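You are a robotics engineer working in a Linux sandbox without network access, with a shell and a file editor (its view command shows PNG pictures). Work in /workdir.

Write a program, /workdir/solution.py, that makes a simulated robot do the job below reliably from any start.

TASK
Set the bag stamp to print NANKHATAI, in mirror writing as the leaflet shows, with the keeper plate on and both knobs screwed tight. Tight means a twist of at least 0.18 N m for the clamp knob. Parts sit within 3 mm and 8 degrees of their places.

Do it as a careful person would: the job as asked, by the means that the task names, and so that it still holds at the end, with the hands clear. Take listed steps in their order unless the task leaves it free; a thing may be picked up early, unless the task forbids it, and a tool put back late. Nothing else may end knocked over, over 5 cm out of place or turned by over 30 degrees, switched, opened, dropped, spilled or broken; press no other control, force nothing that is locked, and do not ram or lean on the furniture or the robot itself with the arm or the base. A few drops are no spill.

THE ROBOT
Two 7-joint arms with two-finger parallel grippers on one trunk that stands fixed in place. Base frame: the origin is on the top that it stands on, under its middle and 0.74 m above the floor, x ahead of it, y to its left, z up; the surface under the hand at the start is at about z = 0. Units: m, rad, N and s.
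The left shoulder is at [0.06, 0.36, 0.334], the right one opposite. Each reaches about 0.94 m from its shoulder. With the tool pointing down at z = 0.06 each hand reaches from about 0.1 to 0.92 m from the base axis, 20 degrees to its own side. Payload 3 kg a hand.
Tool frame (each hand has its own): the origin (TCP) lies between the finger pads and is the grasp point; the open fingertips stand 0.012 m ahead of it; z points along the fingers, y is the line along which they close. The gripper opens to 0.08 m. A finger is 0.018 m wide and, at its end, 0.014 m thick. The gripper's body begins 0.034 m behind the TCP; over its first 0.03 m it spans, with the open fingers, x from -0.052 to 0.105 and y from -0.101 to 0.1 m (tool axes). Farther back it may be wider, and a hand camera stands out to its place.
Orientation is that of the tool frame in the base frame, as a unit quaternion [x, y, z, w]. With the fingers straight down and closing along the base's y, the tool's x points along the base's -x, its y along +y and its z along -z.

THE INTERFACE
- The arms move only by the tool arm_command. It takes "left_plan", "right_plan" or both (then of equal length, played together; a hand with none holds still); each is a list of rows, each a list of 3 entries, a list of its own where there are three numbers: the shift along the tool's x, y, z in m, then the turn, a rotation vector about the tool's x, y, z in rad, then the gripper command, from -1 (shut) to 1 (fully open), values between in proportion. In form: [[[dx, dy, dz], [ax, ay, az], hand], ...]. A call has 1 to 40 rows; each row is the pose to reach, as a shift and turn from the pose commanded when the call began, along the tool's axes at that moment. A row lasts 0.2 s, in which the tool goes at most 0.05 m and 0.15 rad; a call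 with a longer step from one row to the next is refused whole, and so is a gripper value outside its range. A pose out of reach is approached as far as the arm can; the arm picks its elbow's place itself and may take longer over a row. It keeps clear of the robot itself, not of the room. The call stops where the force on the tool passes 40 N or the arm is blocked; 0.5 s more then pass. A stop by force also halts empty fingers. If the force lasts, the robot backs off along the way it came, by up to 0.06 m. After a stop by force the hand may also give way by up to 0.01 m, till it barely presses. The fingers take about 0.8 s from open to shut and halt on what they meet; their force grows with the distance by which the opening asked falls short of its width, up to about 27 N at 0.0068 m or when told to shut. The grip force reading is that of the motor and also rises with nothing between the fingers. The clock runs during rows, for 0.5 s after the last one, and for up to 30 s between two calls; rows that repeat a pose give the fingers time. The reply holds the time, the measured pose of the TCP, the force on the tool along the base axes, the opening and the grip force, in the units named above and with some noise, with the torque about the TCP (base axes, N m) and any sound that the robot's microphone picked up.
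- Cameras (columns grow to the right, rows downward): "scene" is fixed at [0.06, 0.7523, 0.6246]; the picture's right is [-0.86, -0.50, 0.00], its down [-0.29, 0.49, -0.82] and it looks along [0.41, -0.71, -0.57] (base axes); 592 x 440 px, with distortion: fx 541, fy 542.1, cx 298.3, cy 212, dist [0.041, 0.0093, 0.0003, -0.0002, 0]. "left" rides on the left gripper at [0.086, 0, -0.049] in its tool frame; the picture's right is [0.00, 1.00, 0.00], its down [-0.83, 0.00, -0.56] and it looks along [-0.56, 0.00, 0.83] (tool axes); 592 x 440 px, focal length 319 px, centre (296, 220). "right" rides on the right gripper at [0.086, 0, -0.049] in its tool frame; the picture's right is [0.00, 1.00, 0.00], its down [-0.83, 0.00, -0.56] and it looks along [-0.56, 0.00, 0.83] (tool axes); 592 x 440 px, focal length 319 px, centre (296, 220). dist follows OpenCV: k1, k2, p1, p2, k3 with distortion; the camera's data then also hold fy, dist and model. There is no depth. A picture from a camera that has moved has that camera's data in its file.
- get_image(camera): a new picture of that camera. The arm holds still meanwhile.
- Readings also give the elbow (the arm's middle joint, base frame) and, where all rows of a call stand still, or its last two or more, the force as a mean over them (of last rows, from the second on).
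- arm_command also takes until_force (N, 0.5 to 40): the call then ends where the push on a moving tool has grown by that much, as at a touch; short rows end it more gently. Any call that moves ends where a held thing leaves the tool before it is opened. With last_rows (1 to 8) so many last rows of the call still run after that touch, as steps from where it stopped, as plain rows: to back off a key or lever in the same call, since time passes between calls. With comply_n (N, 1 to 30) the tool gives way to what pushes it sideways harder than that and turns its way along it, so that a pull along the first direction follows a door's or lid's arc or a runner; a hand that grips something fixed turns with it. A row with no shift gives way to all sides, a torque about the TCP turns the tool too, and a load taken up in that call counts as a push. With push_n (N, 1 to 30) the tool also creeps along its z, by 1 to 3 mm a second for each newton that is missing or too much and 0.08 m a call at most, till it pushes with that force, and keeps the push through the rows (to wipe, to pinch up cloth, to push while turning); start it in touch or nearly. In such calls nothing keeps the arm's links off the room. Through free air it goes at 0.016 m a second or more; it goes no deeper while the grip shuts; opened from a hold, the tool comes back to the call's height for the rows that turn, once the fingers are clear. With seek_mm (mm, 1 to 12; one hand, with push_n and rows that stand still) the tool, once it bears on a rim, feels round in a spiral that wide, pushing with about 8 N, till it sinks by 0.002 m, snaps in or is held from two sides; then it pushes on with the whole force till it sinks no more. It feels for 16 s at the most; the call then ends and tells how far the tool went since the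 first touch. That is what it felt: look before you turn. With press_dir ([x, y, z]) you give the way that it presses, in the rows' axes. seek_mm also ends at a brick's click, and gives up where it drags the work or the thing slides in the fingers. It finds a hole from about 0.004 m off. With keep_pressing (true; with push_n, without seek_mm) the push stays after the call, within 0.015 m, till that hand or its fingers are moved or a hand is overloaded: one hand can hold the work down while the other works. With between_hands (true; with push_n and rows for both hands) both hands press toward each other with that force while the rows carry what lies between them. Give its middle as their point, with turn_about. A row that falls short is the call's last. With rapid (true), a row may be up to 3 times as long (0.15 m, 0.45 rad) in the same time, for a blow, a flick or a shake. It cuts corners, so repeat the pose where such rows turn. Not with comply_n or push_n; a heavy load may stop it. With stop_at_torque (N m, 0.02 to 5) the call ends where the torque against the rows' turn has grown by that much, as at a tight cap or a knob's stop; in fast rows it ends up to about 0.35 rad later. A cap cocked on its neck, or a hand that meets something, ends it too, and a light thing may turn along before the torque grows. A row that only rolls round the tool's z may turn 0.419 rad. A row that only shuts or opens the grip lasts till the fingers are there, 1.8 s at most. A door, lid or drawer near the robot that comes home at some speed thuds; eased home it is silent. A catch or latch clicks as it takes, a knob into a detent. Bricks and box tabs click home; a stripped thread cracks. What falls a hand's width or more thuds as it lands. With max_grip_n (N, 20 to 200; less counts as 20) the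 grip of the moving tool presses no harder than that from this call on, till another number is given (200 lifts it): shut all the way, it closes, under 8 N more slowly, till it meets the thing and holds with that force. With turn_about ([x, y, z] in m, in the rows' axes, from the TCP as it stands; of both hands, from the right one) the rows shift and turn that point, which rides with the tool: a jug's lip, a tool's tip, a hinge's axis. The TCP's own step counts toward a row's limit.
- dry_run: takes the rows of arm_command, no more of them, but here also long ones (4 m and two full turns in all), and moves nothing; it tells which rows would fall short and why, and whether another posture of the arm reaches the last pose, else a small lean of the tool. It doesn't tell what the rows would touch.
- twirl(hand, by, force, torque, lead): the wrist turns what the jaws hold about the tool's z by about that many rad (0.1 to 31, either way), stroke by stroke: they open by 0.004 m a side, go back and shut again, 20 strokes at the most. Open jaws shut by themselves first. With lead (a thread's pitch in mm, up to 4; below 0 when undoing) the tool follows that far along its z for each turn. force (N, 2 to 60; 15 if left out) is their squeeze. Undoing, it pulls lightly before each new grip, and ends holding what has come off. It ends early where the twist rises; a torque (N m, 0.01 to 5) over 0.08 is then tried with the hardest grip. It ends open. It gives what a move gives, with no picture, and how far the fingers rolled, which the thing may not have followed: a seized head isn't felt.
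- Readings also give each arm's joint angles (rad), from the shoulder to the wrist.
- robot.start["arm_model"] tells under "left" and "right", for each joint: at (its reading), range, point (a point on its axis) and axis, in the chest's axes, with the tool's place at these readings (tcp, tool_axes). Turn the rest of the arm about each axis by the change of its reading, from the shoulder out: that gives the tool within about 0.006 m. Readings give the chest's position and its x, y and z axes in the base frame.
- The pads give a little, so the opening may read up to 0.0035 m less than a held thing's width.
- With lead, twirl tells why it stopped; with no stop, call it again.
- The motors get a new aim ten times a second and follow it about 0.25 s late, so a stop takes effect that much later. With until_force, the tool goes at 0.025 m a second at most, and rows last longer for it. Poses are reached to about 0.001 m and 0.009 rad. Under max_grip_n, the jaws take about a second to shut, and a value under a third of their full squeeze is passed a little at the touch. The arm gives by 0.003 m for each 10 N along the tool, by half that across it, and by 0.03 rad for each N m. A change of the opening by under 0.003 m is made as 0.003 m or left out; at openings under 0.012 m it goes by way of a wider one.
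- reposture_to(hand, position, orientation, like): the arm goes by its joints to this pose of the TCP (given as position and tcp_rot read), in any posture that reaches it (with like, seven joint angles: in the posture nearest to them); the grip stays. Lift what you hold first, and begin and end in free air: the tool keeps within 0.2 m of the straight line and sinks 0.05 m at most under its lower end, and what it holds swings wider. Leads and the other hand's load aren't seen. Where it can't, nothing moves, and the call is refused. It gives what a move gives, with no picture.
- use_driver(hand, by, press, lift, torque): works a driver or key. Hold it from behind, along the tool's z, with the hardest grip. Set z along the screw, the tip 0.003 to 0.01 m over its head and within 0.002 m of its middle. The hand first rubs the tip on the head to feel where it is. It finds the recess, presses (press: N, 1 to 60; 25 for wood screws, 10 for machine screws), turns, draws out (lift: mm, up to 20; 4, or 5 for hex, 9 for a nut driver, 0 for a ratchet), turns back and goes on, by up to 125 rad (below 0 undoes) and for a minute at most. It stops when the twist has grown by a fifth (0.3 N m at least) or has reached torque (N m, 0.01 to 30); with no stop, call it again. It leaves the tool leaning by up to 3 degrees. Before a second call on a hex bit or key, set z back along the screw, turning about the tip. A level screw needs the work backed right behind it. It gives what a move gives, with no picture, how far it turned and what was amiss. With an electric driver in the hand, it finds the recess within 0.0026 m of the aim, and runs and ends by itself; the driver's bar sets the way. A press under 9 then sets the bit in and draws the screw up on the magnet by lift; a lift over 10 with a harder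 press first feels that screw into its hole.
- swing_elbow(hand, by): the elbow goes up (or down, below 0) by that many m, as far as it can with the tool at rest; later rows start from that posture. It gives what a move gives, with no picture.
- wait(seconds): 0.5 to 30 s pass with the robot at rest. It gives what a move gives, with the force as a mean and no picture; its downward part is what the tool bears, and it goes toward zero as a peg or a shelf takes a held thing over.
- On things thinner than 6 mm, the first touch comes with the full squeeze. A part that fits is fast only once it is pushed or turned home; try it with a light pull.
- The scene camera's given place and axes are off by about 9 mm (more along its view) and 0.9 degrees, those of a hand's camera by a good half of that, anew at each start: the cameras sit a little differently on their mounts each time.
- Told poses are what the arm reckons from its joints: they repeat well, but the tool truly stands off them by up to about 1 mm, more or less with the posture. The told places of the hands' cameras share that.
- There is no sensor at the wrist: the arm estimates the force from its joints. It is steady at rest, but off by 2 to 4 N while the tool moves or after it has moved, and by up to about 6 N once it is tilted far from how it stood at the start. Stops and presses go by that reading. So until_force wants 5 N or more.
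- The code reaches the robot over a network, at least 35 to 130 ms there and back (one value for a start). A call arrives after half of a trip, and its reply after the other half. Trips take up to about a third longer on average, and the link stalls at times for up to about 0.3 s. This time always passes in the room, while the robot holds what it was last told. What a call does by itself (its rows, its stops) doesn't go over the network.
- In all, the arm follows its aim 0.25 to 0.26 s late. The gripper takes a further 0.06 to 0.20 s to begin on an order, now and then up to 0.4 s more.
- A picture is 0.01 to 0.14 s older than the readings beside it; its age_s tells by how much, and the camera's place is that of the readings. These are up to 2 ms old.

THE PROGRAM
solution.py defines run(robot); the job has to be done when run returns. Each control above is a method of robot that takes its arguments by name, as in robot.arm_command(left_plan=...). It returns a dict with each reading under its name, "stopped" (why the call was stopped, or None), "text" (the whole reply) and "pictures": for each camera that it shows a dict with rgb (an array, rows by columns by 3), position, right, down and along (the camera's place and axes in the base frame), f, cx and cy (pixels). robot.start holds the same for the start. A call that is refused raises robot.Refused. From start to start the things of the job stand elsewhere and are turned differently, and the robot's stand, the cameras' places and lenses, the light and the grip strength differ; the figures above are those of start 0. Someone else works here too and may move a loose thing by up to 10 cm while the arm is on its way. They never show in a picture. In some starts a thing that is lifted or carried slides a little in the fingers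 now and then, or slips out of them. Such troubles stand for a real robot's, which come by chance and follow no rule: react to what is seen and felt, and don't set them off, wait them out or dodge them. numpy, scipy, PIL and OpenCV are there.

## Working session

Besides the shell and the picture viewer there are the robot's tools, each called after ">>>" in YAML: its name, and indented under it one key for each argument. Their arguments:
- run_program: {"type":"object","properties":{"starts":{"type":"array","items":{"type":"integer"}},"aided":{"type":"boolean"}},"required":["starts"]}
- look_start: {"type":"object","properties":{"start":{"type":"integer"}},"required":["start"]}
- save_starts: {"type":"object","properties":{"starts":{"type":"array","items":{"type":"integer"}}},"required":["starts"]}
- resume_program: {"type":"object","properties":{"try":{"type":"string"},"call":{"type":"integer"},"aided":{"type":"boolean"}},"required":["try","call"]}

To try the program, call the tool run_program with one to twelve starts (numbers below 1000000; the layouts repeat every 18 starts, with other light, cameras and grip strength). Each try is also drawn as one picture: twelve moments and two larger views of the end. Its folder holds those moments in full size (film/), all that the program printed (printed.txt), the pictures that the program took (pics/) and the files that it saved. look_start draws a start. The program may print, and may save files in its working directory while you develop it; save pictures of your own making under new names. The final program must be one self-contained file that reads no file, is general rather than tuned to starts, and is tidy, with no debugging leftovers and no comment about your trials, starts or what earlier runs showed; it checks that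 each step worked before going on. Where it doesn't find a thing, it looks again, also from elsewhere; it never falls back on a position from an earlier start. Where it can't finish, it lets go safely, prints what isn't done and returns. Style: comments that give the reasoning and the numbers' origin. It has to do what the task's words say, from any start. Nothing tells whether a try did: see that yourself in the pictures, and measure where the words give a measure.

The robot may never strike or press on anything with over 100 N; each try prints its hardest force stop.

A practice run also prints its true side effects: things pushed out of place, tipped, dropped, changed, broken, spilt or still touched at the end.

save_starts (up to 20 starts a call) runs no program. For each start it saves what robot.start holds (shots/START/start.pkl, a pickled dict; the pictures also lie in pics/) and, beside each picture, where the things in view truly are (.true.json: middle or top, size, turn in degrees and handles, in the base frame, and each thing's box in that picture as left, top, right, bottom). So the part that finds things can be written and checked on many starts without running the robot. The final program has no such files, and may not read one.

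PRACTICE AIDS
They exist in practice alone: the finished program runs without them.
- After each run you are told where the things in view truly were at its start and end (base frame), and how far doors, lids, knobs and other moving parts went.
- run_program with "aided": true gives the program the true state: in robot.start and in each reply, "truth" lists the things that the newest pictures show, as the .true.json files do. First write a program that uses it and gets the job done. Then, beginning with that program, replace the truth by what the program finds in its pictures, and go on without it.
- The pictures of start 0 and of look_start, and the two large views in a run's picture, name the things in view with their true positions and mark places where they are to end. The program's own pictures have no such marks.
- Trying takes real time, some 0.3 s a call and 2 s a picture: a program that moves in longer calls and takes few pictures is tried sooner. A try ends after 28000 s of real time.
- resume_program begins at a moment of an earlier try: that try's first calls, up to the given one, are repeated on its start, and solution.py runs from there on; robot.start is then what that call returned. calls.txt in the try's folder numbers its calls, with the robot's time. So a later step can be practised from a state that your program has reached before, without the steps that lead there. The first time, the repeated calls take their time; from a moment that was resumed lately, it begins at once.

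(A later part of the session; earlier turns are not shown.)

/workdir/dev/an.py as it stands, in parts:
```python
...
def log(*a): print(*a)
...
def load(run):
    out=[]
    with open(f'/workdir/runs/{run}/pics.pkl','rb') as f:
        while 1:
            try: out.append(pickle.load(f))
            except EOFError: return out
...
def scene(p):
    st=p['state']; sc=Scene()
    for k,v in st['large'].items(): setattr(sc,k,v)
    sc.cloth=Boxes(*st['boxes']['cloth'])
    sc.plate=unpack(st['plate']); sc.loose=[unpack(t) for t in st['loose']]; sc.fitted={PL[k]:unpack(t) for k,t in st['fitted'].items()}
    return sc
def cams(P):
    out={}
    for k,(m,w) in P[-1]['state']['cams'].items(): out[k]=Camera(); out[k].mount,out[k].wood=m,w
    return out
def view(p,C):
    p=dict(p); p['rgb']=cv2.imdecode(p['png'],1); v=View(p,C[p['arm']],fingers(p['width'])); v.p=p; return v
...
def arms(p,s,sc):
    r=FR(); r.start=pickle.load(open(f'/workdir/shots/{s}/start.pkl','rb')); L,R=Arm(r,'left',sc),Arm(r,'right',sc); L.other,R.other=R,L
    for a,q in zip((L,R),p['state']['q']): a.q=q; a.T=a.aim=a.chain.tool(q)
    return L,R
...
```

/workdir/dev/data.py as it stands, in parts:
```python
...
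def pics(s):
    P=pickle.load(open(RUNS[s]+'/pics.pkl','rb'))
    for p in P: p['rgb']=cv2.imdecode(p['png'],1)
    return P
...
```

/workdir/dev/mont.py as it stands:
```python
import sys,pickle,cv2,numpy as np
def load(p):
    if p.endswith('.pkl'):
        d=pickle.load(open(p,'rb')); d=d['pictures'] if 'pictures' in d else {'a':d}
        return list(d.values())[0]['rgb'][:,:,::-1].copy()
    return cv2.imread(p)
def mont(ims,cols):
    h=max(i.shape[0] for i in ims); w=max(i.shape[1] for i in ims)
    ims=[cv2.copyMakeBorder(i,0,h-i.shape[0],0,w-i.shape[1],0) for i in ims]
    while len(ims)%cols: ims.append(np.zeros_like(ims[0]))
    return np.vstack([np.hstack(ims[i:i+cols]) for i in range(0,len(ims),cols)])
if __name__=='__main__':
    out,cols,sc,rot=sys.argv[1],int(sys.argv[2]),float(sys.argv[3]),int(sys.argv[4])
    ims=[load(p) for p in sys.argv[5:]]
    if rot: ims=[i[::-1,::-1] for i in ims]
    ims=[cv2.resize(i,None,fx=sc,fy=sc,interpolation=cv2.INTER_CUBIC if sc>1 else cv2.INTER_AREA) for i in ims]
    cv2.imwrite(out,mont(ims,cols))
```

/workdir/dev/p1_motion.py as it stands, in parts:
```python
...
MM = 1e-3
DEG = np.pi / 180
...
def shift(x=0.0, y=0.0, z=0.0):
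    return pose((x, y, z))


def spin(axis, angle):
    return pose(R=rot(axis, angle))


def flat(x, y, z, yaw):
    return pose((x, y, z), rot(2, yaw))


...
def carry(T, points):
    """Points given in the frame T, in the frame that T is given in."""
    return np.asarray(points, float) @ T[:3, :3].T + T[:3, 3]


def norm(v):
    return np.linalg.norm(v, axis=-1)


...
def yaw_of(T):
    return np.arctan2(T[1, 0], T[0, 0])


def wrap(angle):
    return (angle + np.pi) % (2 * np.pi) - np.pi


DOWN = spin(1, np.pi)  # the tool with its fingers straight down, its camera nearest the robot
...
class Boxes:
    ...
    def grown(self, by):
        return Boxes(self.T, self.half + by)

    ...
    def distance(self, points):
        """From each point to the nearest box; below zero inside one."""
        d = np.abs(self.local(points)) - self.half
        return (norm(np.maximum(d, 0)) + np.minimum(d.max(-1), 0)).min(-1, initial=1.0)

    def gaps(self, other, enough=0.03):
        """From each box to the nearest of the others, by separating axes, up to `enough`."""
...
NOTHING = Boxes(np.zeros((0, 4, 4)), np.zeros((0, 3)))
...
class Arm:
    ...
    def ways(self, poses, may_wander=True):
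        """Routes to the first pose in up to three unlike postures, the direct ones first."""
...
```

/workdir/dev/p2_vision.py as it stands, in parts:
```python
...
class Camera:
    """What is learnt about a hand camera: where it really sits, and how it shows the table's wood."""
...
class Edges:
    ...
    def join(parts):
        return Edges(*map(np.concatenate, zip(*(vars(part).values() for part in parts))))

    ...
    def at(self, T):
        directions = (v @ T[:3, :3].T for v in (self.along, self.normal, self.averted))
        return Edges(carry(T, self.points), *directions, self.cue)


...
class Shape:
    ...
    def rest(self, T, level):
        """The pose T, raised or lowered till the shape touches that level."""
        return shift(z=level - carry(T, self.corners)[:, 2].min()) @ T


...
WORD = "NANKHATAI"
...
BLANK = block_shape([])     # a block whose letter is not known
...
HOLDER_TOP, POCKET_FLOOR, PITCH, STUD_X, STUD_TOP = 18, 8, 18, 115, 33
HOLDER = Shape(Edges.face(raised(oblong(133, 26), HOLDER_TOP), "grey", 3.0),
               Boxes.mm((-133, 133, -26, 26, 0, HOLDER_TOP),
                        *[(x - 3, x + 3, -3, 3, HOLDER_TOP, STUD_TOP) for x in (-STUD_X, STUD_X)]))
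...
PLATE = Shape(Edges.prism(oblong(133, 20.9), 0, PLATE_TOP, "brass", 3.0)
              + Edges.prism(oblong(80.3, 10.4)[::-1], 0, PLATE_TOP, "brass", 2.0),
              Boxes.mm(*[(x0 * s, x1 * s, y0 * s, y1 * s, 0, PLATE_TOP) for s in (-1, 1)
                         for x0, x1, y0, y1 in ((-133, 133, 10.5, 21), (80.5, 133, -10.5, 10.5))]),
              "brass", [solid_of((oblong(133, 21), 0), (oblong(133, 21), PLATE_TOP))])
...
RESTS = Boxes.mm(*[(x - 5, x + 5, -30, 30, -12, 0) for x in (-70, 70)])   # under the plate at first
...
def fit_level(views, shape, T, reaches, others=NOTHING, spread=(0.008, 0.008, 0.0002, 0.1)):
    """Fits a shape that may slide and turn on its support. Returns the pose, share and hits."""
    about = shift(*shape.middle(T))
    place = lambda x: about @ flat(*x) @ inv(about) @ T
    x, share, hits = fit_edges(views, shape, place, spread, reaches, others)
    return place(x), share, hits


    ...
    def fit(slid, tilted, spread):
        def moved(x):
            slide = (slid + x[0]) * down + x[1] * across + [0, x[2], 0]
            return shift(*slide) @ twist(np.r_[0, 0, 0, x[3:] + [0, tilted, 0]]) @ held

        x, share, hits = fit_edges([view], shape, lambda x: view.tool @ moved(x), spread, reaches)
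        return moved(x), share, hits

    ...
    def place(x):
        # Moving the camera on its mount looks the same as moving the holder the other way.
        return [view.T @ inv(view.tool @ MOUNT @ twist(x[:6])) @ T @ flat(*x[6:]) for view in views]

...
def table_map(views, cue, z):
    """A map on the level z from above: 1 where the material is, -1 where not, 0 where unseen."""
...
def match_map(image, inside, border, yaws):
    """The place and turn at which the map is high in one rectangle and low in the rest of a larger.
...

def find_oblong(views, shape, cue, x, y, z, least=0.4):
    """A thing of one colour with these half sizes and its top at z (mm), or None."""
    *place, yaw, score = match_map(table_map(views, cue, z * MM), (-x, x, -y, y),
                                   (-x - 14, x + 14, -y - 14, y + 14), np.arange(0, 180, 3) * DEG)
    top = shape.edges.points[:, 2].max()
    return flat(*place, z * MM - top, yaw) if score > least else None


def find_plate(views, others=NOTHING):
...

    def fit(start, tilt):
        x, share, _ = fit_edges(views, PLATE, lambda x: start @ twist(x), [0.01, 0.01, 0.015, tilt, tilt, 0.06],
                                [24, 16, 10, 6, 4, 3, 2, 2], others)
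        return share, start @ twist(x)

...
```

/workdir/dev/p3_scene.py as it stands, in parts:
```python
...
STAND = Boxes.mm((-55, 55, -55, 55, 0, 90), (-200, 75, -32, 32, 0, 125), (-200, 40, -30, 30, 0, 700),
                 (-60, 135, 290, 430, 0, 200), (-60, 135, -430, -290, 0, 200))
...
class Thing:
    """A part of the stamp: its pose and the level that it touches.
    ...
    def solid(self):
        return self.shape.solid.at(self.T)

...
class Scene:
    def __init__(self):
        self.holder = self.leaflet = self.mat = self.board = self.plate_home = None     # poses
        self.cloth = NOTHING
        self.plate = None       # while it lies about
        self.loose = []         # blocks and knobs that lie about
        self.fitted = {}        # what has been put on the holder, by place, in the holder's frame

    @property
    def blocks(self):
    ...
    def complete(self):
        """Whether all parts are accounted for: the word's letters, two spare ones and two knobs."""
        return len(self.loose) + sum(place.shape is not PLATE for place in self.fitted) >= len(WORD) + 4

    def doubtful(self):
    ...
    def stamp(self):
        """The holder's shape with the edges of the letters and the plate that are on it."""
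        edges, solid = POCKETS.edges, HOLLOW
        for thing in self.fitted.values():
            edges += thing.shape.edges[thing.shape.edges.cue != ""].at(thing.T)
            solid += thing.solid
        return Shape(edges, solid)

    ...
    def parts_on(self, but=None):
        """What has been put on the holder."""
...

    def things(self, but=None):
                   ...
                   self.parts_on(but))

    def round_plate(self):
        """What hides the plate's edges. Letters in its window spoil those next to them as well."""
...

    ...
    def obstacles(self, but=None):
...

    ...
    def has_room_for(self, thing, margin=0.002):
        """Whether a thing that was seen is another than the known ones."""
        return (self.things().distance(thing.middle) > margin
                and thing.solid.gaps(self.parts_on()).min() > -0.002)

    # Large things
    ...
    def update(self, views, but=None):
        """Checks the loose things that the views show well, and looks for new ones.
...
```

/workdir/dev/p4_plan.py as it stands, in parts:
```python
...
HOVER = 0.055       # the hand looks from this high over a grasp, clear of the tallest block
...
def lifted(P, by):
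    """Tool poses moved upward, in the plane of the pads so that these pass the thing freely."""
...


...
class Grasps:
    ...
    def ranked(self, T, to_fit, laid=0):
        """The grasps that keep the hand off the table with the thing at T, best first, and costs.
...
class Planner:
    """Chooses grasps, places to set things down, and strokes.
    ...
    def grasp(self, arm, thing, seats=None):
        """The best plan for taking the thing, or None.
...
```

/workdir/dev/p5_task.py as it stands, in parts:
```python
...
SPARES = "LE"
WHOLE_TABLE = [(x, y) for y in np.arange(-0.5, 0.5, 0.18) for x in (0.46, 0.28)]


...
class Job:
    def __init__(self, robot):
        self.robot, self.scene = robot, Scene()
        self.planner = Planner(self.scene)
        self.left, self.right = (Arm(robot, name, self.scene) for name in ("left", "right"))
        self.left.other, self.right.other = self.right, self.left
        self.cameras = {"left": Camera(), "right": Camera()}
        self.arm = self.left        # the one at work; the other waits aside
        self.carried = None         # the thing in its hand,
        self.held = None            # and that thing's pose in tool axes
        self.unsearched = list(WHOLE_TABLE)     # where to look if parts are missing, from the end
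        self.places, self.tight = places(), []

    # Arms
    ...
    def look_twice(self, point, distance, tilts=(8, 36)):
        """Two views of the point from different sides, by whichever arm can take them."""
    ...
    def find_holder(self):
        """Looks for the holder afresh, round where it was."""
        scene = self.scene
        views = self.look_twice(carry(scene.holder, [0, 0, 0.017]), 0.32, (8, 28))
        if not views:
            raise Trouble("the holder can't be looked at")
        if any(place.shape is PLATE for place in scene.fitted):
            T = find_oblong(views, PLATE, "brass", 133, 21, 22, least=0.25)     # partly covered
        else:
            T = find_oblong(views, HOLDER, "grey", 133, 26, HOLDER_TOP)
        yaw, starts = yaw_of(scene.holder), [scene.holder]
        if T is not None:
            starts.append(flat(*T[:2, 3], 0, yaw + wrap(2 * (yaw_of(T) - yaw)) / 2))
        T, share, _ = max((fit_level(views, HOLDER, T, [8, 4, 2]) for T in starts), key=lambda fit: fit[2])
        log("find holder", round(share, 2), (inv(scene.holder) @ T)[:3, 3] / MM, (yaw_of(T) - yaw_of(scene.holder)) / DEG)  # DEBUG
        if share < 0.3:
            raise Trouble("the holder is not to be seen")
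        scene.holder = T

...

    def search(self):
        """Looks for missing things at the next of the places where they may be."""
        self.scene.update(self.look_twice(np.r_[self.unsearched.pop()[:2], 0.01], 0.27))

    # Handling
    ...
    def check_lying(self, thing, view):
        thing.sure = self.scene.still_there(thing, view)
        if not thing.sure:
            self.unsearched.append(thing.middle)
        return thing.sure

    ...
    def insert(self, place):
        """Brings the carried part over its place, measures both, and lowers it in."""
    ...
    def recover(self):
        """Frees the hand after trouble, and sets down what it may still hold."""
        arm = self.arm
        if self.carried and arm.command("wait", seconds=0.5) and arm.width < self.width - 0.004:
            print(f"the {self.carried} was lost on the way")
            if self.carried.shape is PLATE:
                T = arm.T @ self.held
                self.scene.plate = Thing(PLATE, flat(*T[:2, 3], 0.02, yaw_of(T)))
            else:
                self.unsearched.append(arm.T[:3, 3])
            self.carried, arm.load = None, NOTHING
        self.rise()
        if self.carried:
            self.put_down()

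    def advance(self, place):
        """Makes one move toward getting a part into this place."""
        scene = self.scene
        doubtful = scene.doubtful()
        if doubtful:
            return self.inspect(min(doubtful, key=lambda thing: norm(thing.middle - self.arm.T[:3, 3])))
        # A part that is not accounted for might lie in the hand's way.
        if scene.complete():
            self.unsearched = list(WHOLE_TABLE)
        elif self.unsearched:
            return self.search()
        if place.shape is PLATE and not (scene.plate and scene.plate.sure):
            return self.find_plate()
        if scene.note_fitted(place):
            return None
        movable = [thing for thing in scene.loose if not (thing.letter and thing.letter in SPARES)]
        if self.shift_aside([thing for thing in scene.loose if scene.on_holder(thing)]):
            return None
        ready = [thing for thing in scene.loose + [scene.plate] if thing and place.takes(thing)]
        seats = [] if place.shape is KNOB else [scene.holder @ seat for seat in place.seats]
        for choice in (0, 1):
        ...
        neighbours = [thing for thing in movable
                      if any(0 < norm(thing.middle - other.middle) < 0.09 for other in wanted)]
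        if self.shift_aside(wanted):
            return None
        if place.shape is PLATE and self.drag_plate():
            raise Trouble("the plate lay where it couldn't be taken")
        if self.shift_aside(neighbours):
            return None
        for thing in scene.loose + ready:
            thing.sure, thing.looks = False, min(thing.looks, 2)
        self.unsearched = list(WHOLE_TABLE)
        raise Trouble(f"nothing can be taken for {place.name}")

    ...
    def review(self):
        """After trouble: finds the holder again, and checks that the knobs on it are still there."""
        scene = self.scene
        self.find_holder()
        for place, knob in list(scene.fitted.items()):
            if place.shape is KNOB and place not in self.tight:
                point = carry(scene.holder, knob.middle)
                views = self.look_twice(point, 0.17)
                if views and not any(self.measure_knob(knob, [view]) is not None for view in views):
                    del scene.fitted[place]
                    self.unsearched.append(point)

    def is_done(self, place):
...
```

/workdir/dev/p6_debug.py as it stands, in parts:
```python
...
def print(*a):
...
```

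View /workdir/v/a.png

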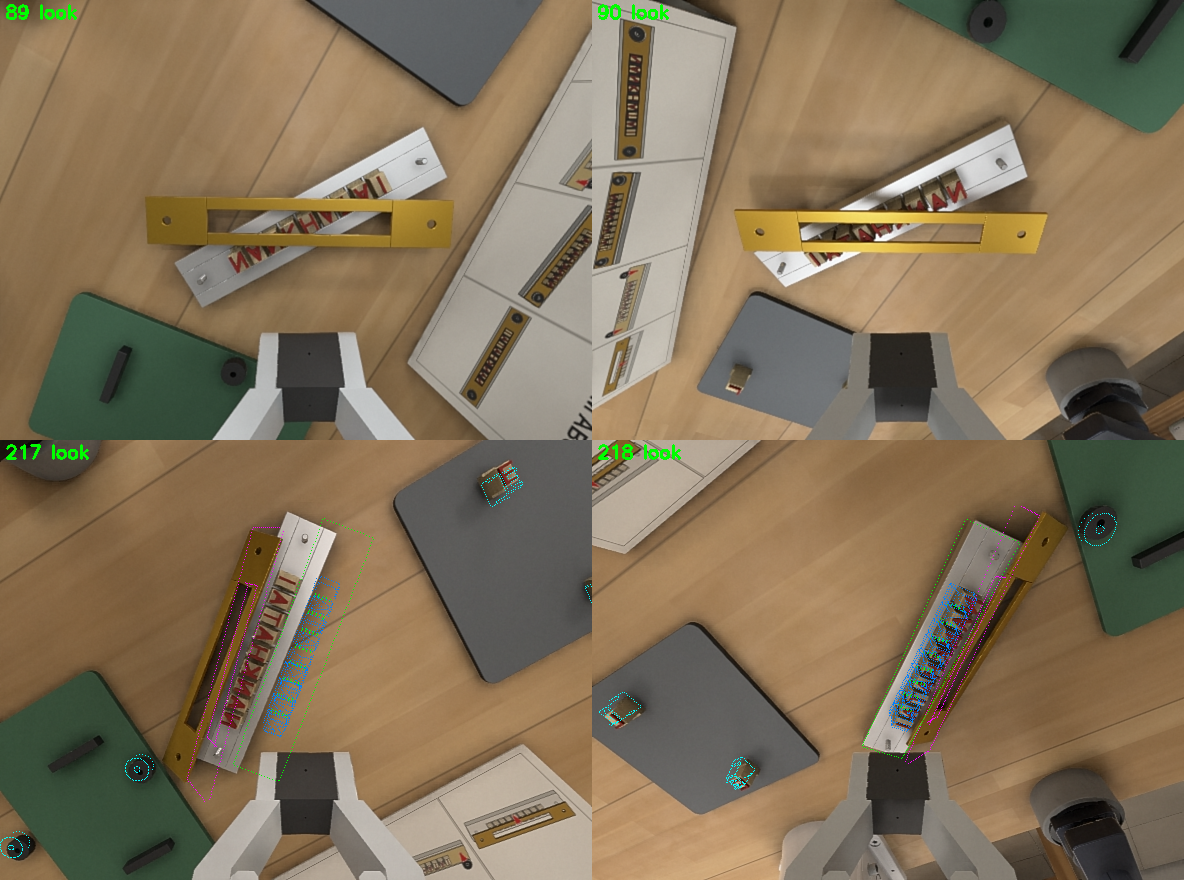

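```bash
cd /workdir && export OMP_NUM_THREADS=1; ls -la /tmp/plates.pkl; cat dev/t54.py | head -30; cat dev/sub.py; mkdir -p dev/bak029 && cp dev/p[1-6]_*.py dev/bak029/; ls runs | tail -30 | tr '\n' ' '; df -h /workdir | tail -1
```

```text
-rw-r--r-- 1 agent agent 25952748 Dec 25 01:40 /tmp/plates.pkl
import sys; sys.path.insert(0,'/workdir/dev')
from an import *
ims=[]
for s,call in ((55,391),(59,523),(61,457),(64,686),(65,553),(70,825)):
    P=load(f'028_start{s}'); C=cams(P); i=max(k for k,p in enumerate(P) if p['state']['call']<=call); print(s,i,P[i]['label'])
    for j in (i-1,i):
        v=view(P[j],C); sc=scene(P[i+1]); im=draw(v,[(PLATE,sc.plate.T)],1.25,crop=sc.plate.middle,size=300); cv2.putText(im,f"{s} {j}",(5,18),0,0.6,(0,255,0),2); ims.append(im)
show(ims,4)
def sub(path, old, new):
    path='/workdir/dev/'+{1:'p1_motion',2:'p2_vision',3:'p3_scene',4:'p4_plan',5:'p5_task',6:'p6_debug'}[path]+'.py'
    s=open(path).read(); assert s.count(old)==1,(path,old[:70],s.count(old)); open(path,'w').write(s.replace(old,new))
def cut(path, start, end, new):
    path='/workdir/dev/'+{1:'p1_motion',2:'p2_vision',3:'p3_scene',4:'p4_plan',5:'p5_task',6:'p6_debug'}[path]+'.py'
    s=open(path).read(); assert s.count(start)==1,(path,start,s.count(start)); a=s.index(start); b=s.index(end,a) if end else len(s); open(path,'w').write(s[:a]+new+s[b:])
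025_start32 025_start34 026_start36 026_start38 026_start39 026_start40 026_start42 026_start44 026_start48 026_start51 026_start53 027_start6 028_start55 028_start59 028_start61 028_start63 028_start64 028_start65 028_start67 028_start68 028_start70 029_start73 029_start77 029_start79 029_start81 029_start82 029_start83 029_start85 029_start86 029_start88 /dev/vda        252G  6.7G   75G   9% /
```

```bash
cd /workdir && export OMP_NUM_THREADS=1; cat > dev/t61.py <<'EOF'
# collect plate and holder scenes (groups of consecutive looks) from aided runs
import sys,re; sys.path.insert(0,'/workdir/dev')
from an import *
plates=[]; holders=[]
for run in sorted(glob.glob('/workdir/runs/02[689]_start*')):
    run=run.split('/')[-1]
    try: P=load(run)
    except Exception as e: continue
    calls=np.array([p['state']['call'] for p in P]); cm=P[-1]['state']['cams']; lastp=lasth=None
    for line in open(f'/workdir/runs/{run}/log.txt'):
        m=re.match(r'\[(\d+) \d+s\] (plate (\d)|find holder|PRINT the plate is not)',line)
        if not m: continue
        i=int(np.searchsorted(calls,int(m[1]),'right'))
        if m[2]=='find holder':
            ps=P[i-2:i]; tr=[t for t in ps[-1]['truth'] or [] if 'holder' in t['name']]; pl=[t['centre'] for t in ps[-1]['truth'] or [] if 'keeper plate' in t['name']]
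            key=(tr and tuple(tr[0]['centre']),pl and tuple(pl[0]),len(ps[0]['state']['fitted']))
            if tr and key!=lasth: holders.append((run,i,ps,cm,tr[0],pl)); lasth=key
        else:
            if m[3]: ps=P[i-int(m[3]):i]
            else: ps=P[i-7:i-5]
            tr=[t for t in ps[-1]['truth'] or [] if 'keeper plate' in t['name']]
            if tr and tuple(tr[0]['centre'])!=lastp: plates.append((run,i,ps,cm,tr[0])); lastp=tuple(tr[0]['centre'])
pickle.dump(plates,open('/tmp/plates2.pkl','wb')); pickle.dump(holders,open('/tmp/holders.pkl','wb')); print(len(plates),len(holders))
EOF
python3 dev/t61.py
python3 - <<'EOF'
import sys; sys.path.insert(0,'/workdir/dev'); from sub import *
cut(2,'def find_oblong(','    def fit(start, tilt):','''def find_oblong(views, shape, cue, x, y, *heights, least=0.4):
    """A thing of one colour with these half sizes and its top at one of the heights (mm), or None."""
    matches = {z: match_map(table_map(views, cue, z * MM), (-x, x, -y, y), (-x - 14, x + 14, -y - 14, y + 14),
                            np.arange(0, 180, 3) * DEG) for z in heights}
    z, (*place, yaw, score) = max(matches.items(), key=lambda match: match[1][3])
    return flat(*place, z * MM - shape.edges.points[:, 2].max(), yaw) if score > least else None


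def find_plate(views, others=NOTHING):
    """The plate wherever it lies, from views from two sides; or None. It counts as level unless a
    tilt fits clearly better."""
    T = find_oblong(views, PLATE, "brass", 133, 21, 6, 22, 41)      # on the table, the rests, the letters
    if T is None:
        return None

''')
EOF
cat > dev/t62.py <<'EOF'
import sys,re; sys.path.insert(0,'/workdir/dev')
from an import *
for s,i,ps,cm,tr in pickle.load(open('/tmp/plates2.pkl','rb')):
    C={}
    for k,(m,w) in cm.items(): C[k]=Camera(); C[k].mount,C[k].wood=m,w
    views=[view(p,C) for p in ps]; sc=scene(ps[1]); others=sc.round_plate(); out=[]
    for vs in (views[:2],views)[:1+(len(views)>2)]:
        t0=time.time(); F=find_plate(vs,others)
        out.append('None' if F is None else 't%.0f e%.1f'%(np.arccos(min(F[2,2],1))/DEG,norm(carry(F,[0,0,.002])-tr['centre'])/MM))
    print(s,i,'true t%d z%d'%(tr['tilt'],tr['centre'][2]*1e3),' | '.join(out),'%.1fs'%(time.time()-t0))
EOF
python3 dev/t62.py
```

```text
30 99
029_start73 62 true t0 z22 t0 e2.0 1.2s
029_start73 69 true t1 z37 t5 e0.8 | t3 e0.8 1.9s
029_start73 76 true t0 z20 t0 e2.1 | t0 e1.0 1.8s
029_start77 66 true t0 z22 t0 e0.9 1.3s
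029_start77 77 true t0 z2 t0 e1.2 1.3s
029_start77 84 true t28 z12 t28 e0.9 | t28 e1.0 2.2s
029_start77 90 true t0 z2 t0 e1.5 | t0 e1.3 2.0s
029_start79 75 true t0 z22 t0 e1.0 1.3s
029_start79 82 true t0 z2 t0 e1.2 | t0 e1.2 2.0s
029_start79 96 true t0 z41 t0 e0.8 1.4s
029_start82 90 true t0 z22 t0 e2.2 1.4s
029_start82 97 true t0 z2 t0 e2.7 | t0 e0.8 2.1s
029_start82 108 true t0 z2 t0 e1.2 | t0 e1.1 2.1s
029_start83 192 true t0 z22 t0 e2.0 1.4s
029_start83 204 true t0 z2 t0 e2.8 | t0 e2.4 1.9s
029_start83 217 true t45 z34 t46 e1.2 | t46 e1.7 1.8s
029_start83 223 true t33 z13 t33 e1.8 | t33 e1.5 2.1s
029_start85 95 true t0 z22 t0 e0.8 1.3s
029_start85 102 true t0 z2 t0 e1.1 | t0 e1.1 1.9s
029_start85 113 true t9 z30 t8 e1.2 | t8 e1.1 1.9s
029_start86 86 true t0 z22 t0 e0.8 1.2s
029_start86 93 true t43 z34 t43 e2.6 | t43 e1.3 1.8s
029_start86 99 true t42 z34 t42 e3.8 | t43 e1.0 1.6s
029_start86 105 true t0 z2 t0 e1.7 | t0 e1.6 2.0s
029_start86 116 true t7 z7 t0 e2.4 | t0 e2.1 1.9s
029_start86 123 true t0 z2 t0 e0.9 | t0 e0.8 1.8s
029_start86 129 true t0 z2 t0 e2.0 | t0 e1.9 2.0s
029_start88 97 true t0 z22 t0 e0.7 1.3s
029_start88 104 true t0 z2 t0 e1.1 | t0 e0.9 1.9s
029_start88 115 true t0 z2 t0 e0.4 | t0 e0.3 2.0s
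```

```bash
cd /workdir && export OMP_NUM_THREADS=1; sed 's/plates2/plates/' dev/t62.py > /tmp/t62b.py; python3 /tmp/t62b.py | awk '{print}' | head -40; cat > dev/t63.py <<'EOF'
import sys,re; sys.path.insert(0,'/workdir/dev')
from an import *
for s,i,ps,cm,tr,pl in pickle.load(open('/tmp/holders.pkl','rb')):
    C={}
    for k,(m,w) in cm.items(): C[k]=Camera(); C[k].mount,C[k].wood=m,w
    views=[view(p,C) for p in ps]; sc=scene(ps[1]); out=[]
    if any(place.shape is PLATE for place in sc.fitted): T = find_oblong(views, PLATE, "brass", 133, 21, 22, least=0.25)
    else: T = find_oblong(views, HOLDER, "grey", 133, 26, HOLDER_TOP)
    yaw, starts = yaw_of(sc.holder), [sc.holder]
    if T is not None: starts.append(flat(*T[:2, 3], 0, yaw + wrap(2 * (yaw_of(T) - yaw)) / 2))
    def err(f): return '%.2f/%d e%.1f a%.1f'%(f[1],f[2],norm(f[0][:2,3]-tr['centre'][:2])/MM,wrap(2*(yaw_of(f[0])-tr['yaw']*DEG))/2/DEG)
    a=max((fit_level(views, HOLDER, T, [8, 4, 2]) for T in starts), key=lambda fit: fit[1])
    t0=time.time(); stamp=sc.stamp()
    b=max((fit_level(views, stamp, T@shift(y=dy*MM), [8, 4, 2]) for T in starts for dy in (0,-8,8)), key=lambda fit: fit[1])
    if a[1]<.8 or b[1]<.6 or norm(b[0][:2,3]-tr['centre'][:2])>.002: print(s,i,len(sc.fitted),'map',None if len(starts)==1 else '%.1f'%(norm(starts[1][:2,3]-tr['centre'][:2])/MM),'|',err(a),'|',err(b),'%.1fs'%(time.time()-t0))
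EOF
python3 dev/t63.py
```

```text
55 59 true t0 z22 t0 e2.8 1.2s
55 64 true t0 z2 t0 e1.5 1.2s
55 69 true t28 z12 t29 e0.6 1.3s
59 65 true t0 z22 t0 e1.4 1.4s
59 70 true t5 z33 t5 e1.2 1.4s
59 73 true t27 z11 t26 e3.5 1.4s
59 94 true t42 z34 t42 e1.1 1.3s
61 67 true t0 z22 t0 e2.0 1.2s
61 72 true t15 z14 t17 e1.8 1.2s
61 79 true t1 z21 t0 e1.3 1.3s
61 82 true t0 z20 t26 e4.9 1.2s
63 73 true t0 z22 t0 e0.7 1.3s
63 78 true t4 z8 t2 e1.4 1.2s
63 95 true t0 z2 t0 e1.0 1.1s
63 98 true t0 z20 t0 e3.6 1.1s
64 116 true t0 z22 t0 e0.3 1.2s
64 121 true t0 z2 t0 e0.7 1.2s
64 124 true t47 z35 t48 e1.0 1.3s
65 79 true t0 z22 t0 e0.8 1.4s
65 84 true t35 z14 t34 e4.1 1.4s
65 93 true t0 z2 t0 e0.8 1.3s
65 100 true t44 z34 t44 e2.2 1.1s
67 73 true t0 z22 t0 e0.7 1.3s
67 83 true t19 z14 t13 e0.5 1.3s
67 88 true t27 z11 t28 e0.2 1.3s
67 117 true t4 z10 t2 e1.6 1.3s
68 116 true t0 z22 t0 e0.8 1.2s
68 121 true t7 z7 t0 e2.1 1.1s
68 126 true t11 z6 t0 e2.9 1.2s
68 131 true t0 z2 t0 e0.9 1.2s
68 142 true t0 z2 t0 e1.2 1.3s
68 145 true t0 z2 t6 e1.3 1.4s
70 133 true t0 z22 t0 e0.8 1.3s
70 138 true t0 z2 t0 e0.8 1.2s
70 144 true t10 z17 t10 e2.7 1.2s
70 149 true t2 z7 t4 e2.4 1.2s
70 152 true t42 z34 t42 e2.4 1.2s
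026_start42 66 2 map 2.2 | 0.57/235 e1.5 a0.7 | 0.54/416 e1.1 a0.7 0.2s
028_start55 68 9 map 4.1 | 0.64/261 e1.0 a-0.2 | 0.72/727 e0.9 a-0.2 0.2s
028_start59 93 9 map 198.6 | 0.67/266 e1.0 a-0.5 | 0.55/515 e0.9 a-0.5 0.3s
028_start61 71 9 map 3.0 | 0.67/283 e2.1 a-0.4 | 0.69/708 e1.4 a-0.3 0.3s
028_start61 76 9 map 3.0 | 0.71/288 e1.7 a-0.0 | 0.64/659 e1.6 a-0.0 0.2s
028_start61 83 9 map 179.1 | 0.71/303 e1.7 a0.6 | 0.65/702 e1.0 a0.6 0.2s
028_start64 125 9 map 219.8 | 0.72/288 e0.2 a-0.2 | 0.55/520 e0.2 a-0.2 0.2s
028_start65 101 9 map 224.4 | 0.74/276 e0.9 a-0.4 | 0.59/547 e1.1 a-0.4 0.2s
028_start67 87 9 map 2.0 | 0.67/284 e1.2 a-0.9 | 0.74/765 e0.7 a-0.6 0.2s
028_start70 153 9 map 226.3 | 0.62/255 e1.0 a0.2 | 0.48/466 e0.8 a0.2 0.2s
029_start73 65 9 map 238.0 | 0.50/203 e0.8 a-0.2 | 0.64/626 e0.7 a-0.1 0.2s
029_start77 80 9 map 0.0 | 0.67/283 e1.0 a0.3 | 0.83/877 e1.1 a0.2 0.2s
029_start83 213 9 map 232.6 | 0.69/264 e1.2 a1.3 | 0.53/498 e1.9 a1.3 0.2s
029_start83 219 9 map 5.0 | 0.34/129 e4.7 a2.8 | 0.72/698 e2.1 a0.9 0.2s
029_start85 109 9 map 2.2 | 0.70/287 e1.0 a-0.5 | 0.69/705 e1.5 a-0.2 0.2s
029_start86 89 9 map 263.9 | 0.64/272 e1.2 a-0.3 | 0.55/543 e1.1 a-0.3 0.2s
029_start86 95 9 map 262.7 | 0.66/266 e2.2 a-0.4 | 0.56/556 e2.0 a-0.3 0.2s
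```

```bash
cd /workdir && export OMP_NUM_THREADS=1; cat > dev/t64.py <<'EOF'
import sys,re; sys.path.insert(0,'/workdir/dev')
from an import *
def log(*a): pass
P=load('029_start81'); p=P[-1]; sc=scene(p); L,R=arms(p,9,sc); pl=Planner(sc)
# parked postures
for a in (L,R):
    side=np.sign(a.chain.shoulder[1]); T=shift(0.34,0.52*side,0.42)@spin(2,0.5*side)@DOWN; a.q=a.ranked([T],sc.obstacles())[0][0]; a.T=a.aim=T
rng=np.random.default_rng(0)
for x in (0.16,0.12,0.08,0.04,0.0,-0.04):
    row=[]
    for y in (0.24,0.2,0.16,0.12,0.08,0,-0.08,-0.12,-0.16,-0.2,-0.24):
        res=''
        for k in range(2):
            th=Thing(BLANK,BLANK.rest(flat(x,y,0,rng.uniform(0,6.3))@spin(1,np.pi/2)@shift(z=-.015),0),sure=True); sc.loose.append(th)
            if STAND.distance(th.middle)<0.012: res+='#'; sc.loose.pop(); continue
            c='-'
            for a in ((L,R) if y>0 else (R,L)):
                plan=pl.grasp(a,th)
                if plan:
                    Pp=th.T@plan.grasp; way=next(a.ways([lifted(Pp,HOVER),Pp]),None)
                    c=a.name[0].upper() if way else a.name[0]
                    if way: break
            res+=c; sc.loose.pop()
        row.append(res)
    print(x,' '.join(row),flush=True)
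EOF
timeout 560 python3 dev/t64.py
```

```text
route 0 True 2
route 1 False 1
0.16 -- LL LL LL LL RR RR RR RR -- L-
route 0 True 2
route 1 False 1
route 1 False 2
route 0 True 3
route 1 False 1
route 0 True 3
route 1 False 1
route 1 False 1
route 0 True 2
0.12 LL LL LL LL LL RR RR RR RR RL RR
route 0 True 2
route 1 False 2
route 0 True 2
route 0 True 2
route 0 True 2
route 0 True 3
route 0 True 2
route 0 True 2
route 0 True 3
route 0 True 2
route 0 True 3
route 0 True 2
0.08 LL LL LL LL LL ## RR RR LR RR -R
route 0 True 2
route 0 True 2
route 0 True 2
route 0 True 2
route 0 True 2
route 0 True 2
route 0 True 2
route 0 True 3
route 0 True 2
route 0 True 2
0.04 -- LR lL l- -L ## rr R- RR RR L-
route 2 True 5
route 0 True 4
route 0 True 4
route 1 True 3
route 0 True 2
route 0 True 2
route 1 True 4
route 0 True 4
route 1 True 3
route 0 True 3
0.0 L- LL ll Ll L- ## rr RR Rr RR -l
route 0 True 3
route 0 True 3
route 0 True 4
route 0 True 4
route 0 True 4
route 0 True 3
route 2 True 2
route 1 True 2
route 1 True 2
route 0 True 4
route 0 True 4
route 1 True 5
route 1 True 4
route 0 True 4
route 0 True 3
route 0 True 3
-0.04 LL LL LL LL LL ## r- RR Rr Rr RR
```

```bash
cd /workdir && python3 - <<'EOF'
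import sys; sys.path.insert(0,'/workdir/dev'); from sub import *
# search
sub(5,'''WHOLE_TABLE = [(x, y) for y in np.arange(-0.5, 0.5, 0.18) for x in (0.46, 0.28)]
''','''# A close view takes in 0.18 m to all sides. A block that falls may tumble a quarter of a metre.
WHOLE_TABLE = np.array([(x, y) for x in (0.1, 0.28, 0.46, 0.62) for y in np.arange(-0.5, 0.6, 0.18)])
''')
sub(5,'''        self.unsearched = list(WHOLE_TABLE)     # where to look if parts are missing, from the end
''','''        self.unsearched = list(WHOLE_TABLE)     # where to look if parts are missing,
        self.missed = np.array([0.35, 0.2])     # the nearest to this point first
''')
sub(5,'''    def search(self):
        """Looks for missing things at the next of the places where they may be."""
        self.scene.update(self.look_twice(np.r_[self.unsearched.pop()[:2], 0.01], 0.27))
''','''    def miss(self, point):
        """Notes that a thing has gone from here."""
        self.missed = point[:2]
        self.unsearched.append(self.missed)

    def search(self):
        """Looks for missing things at the next of the places where they may be."""
        spot = self.unsearched.pop(norm(np.array(self.unsearched) - self.missed).argmin())
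        self.scene.update(self.look_twice(np.r_[spot, 0.01], 0.27))
''')
sub(5,'''            self.unsearched.append(thing.middle)
''','''            self.miss(thing.middle)
''')
sub(5,'''                self.unsearched.append(arm.T[:3, 3])
''','''                self.miss(arm.T[:3, 3])
''')
sub(5,'''                    self.unsearched.append(point)
''','''                    self.miss(point)
''')
sub(5,'''            print(f"the {self.carried} was lost on the way")
''','''            print(f"the {self.carried} was lost on the way")
            log("lost at", arm.T[:3, 3] / MM)  # DEBUG
''')
# a phantom must not keep the real thing from being looked for
sub(5,'''        elif self.unsearched:
            return self.search()
''','''        elif self.unsearched:
            return self.search()
        scene.mistaken = 0
''')
sub(5,'''        for thing in scene.loose + ready:
            thing.sure, thing.looks = False, min(thing.looks, 2)
        self.unsearched = list(WHOLE_TABLE)
''','''        # Something must have been seen wrongly: all is looked at afresh, and one more part looked for.
        for thing in scene.loose + ready:
            thing.sure, thing.looks = False, min(thing.looks, 2)
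        self.unsearched, scene.mistaken = list(WHOLE_TABLE), place.shape is not PLATE
''')
sub(3,'''        self.fitted = {}        # what has been put on the holder, by place, in the holder's frame
''','''        self.fitted = {}        # what has been put on the holder, by place, in the holder's frame
        self.mistaken = 0       # how many of the loose things may really be something else
''')
sub(3,'''        return len(self.loose) + sum(place.shape is not PLATE for place in self.fitted) >= len(WORD) + 4
''','''        count = len(self.loose) + sum(place.shape is not PLATE for place in self.fitted)
        return count - self.mistaken >= len(WORD) + 4
''')
sub(3,'''        """Whether a thing that was seen is another than the known ones."""
        return (self.things().distance(thing.middle) > margin
                and thing.solid.gaps(self.parts_on()).min() > -0.002)
''','''        """Whether a thing that was seen is another than the known ones. The plate's rests look much
        like a knob on its side."""
        rests = NOTHING if self.plate_home is None else RESTS.grown(-0.002).at(self.plate_home)
        return (self.things().distance(thing.middle) > margin
                and thing.solid.gaps(self.parts_on() + rests).min() > -0.002)
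''')
sub(5,'''        T, share, _ = max((fit_level(views, HOLDER, T, [8, 4, 2]) for T in starts), key=lambda fit: fit[2])
''','''        # A fallen plate may hide one long side and shift the match; the letters then tell.
        shape = scene.stamp() if scene.fitted else HOLDER
        T, share, _ = max((fit_level(views, shape, T @ shift(y=dy), [8, 4, 2])
                           for T in starts for dy in (0, -0.008, 0.008)), key=lambda fit: fit[2])
''')
EOF
grep -n "find_oblong" dev/p*_*.py | grep -v old; grep -n "unsearched" dev/p5_task.py
```

```text
dev/p2_vision.py:499:def find_oblong(views, shape, cue, x, y, *heights, least=0.4):
dev/p2_vision.py:510:    T = find_oblong(views, PLATE, "brass", 133, 21, 6, 22, 41)      # on the table, the rests, the letters
dev/p3_scene.py:207:            T = find_oblong(views, shape, cue, *size)
dev/p5_task.py:209:            T = find_oblong(views, PLATE, "brass", 133, 21, 22, least=0.25)     # partly covered
dev/p5_task.py:211:            T = find_oblong(views, HOLDER, "grey", 133, 26, HOLDER_TOP)
71:        self.unsearched = list(WHOLE_TABLE)     # where to look if parts are missing,
266:        self.unsearched.append(self.missed)
270:        spot = self.unsearched.pop(norm(np.array(self.unsearched) - self.missed).argmin())
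473:            self.unsearched = list(WHOLE_TABLE)
474:        elif self.unsearched:
505:        self.unsearched, scene.mistaken = list(WHOLE_TABLE), place.shape is not PLATE
```

```bash
cd /workdir && export OMP_NUM_THREADS=1; python3 - <<'EOF'
import sys; sys.path.insert(0,'/workdir/dev'); from sub import *
sub(5,"list(WHOLE_TABLE), place.shape is not PLATE","list(WHOLE_TABLE), 0 if place.shape is PLATE else 1")
EOF
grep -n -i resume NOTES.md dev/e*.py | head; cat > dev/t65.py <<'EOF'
import sys,re; sys.path.insert(0,'/workdir/dev')
from an import *
for run in sorted(glob.glob('/workdir/runs/02[59]_start*')):
    run=run.split('/')[-1]
    with open(f'/workdir/runs/{run}/pics.pkl','rb') as f: P=[pickle.load(f) for _ in range(22)]
    C=cams(P); F=find_plate([view(p,C) for p in P[:5]]); H=P[-1]['state']['large']['plate_home']
    print(run,None if F is None else ((F[:3,3]-H[:3,3])/MM,'t%.0f'%(np.arccos(min(F[2,2],1))/DEG)))
EOF
python3 dev/t65.py
```

```text
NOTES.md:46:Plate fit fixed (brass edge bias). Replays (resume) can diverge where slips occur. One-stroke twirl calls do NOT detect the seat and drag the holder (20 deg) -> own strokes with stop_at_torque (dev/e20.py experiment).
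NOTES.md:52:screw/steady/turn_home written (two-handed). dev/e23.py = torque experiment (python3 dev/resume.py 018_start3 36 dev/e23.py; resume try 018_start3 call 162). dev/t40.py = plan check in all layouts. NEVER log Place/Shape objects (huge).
025_start19 (array([-0.,  0.,  0.]), 't0')
025_start23 (array([-0.,  0., -0.]), 't0')
025_start25 (array([-0., -0.,  0.]), 't0')
025_start27 (array([ 0.1 ,  0.26, -0.5 ]), 't1')
025_start28 (array([-0.,  0.,  0.]), 't0')
025_start29 (array([ 0.,  0., -0.]), 't0')
025_start31 (array([ 0., -0.,  0.]), 't0')
025_start32 (array([0.  , 0.  , 0.01]), 't0')
025_start34 (array([-0., -0., -0.]), 't0')
029_start73 (array([ 0.  , -0.  ,  0.09]), 't0')
029_start77 (array([-0.01,  0.  ,  0.74]), 't0')
029_start79 (array([-0.  , -0.  ,  0.53]), 't0')
029_start81 (array([0.  , 0.  , 1.28]), 't0')
029_start82 (array([-0.  ,  0.  ,  0.22]), 't0')
029_start83 (array([-0.  , -0.  ,  0.65]), 't0')
029_start85 (array([ 0.  , -0.  ,  0.21]), 't0')
029_start86 (array([0. , 0. , 0.3]), 't0')
029_start88 (array([-0.  ,  0.  ,  0.64]), 't0')
```

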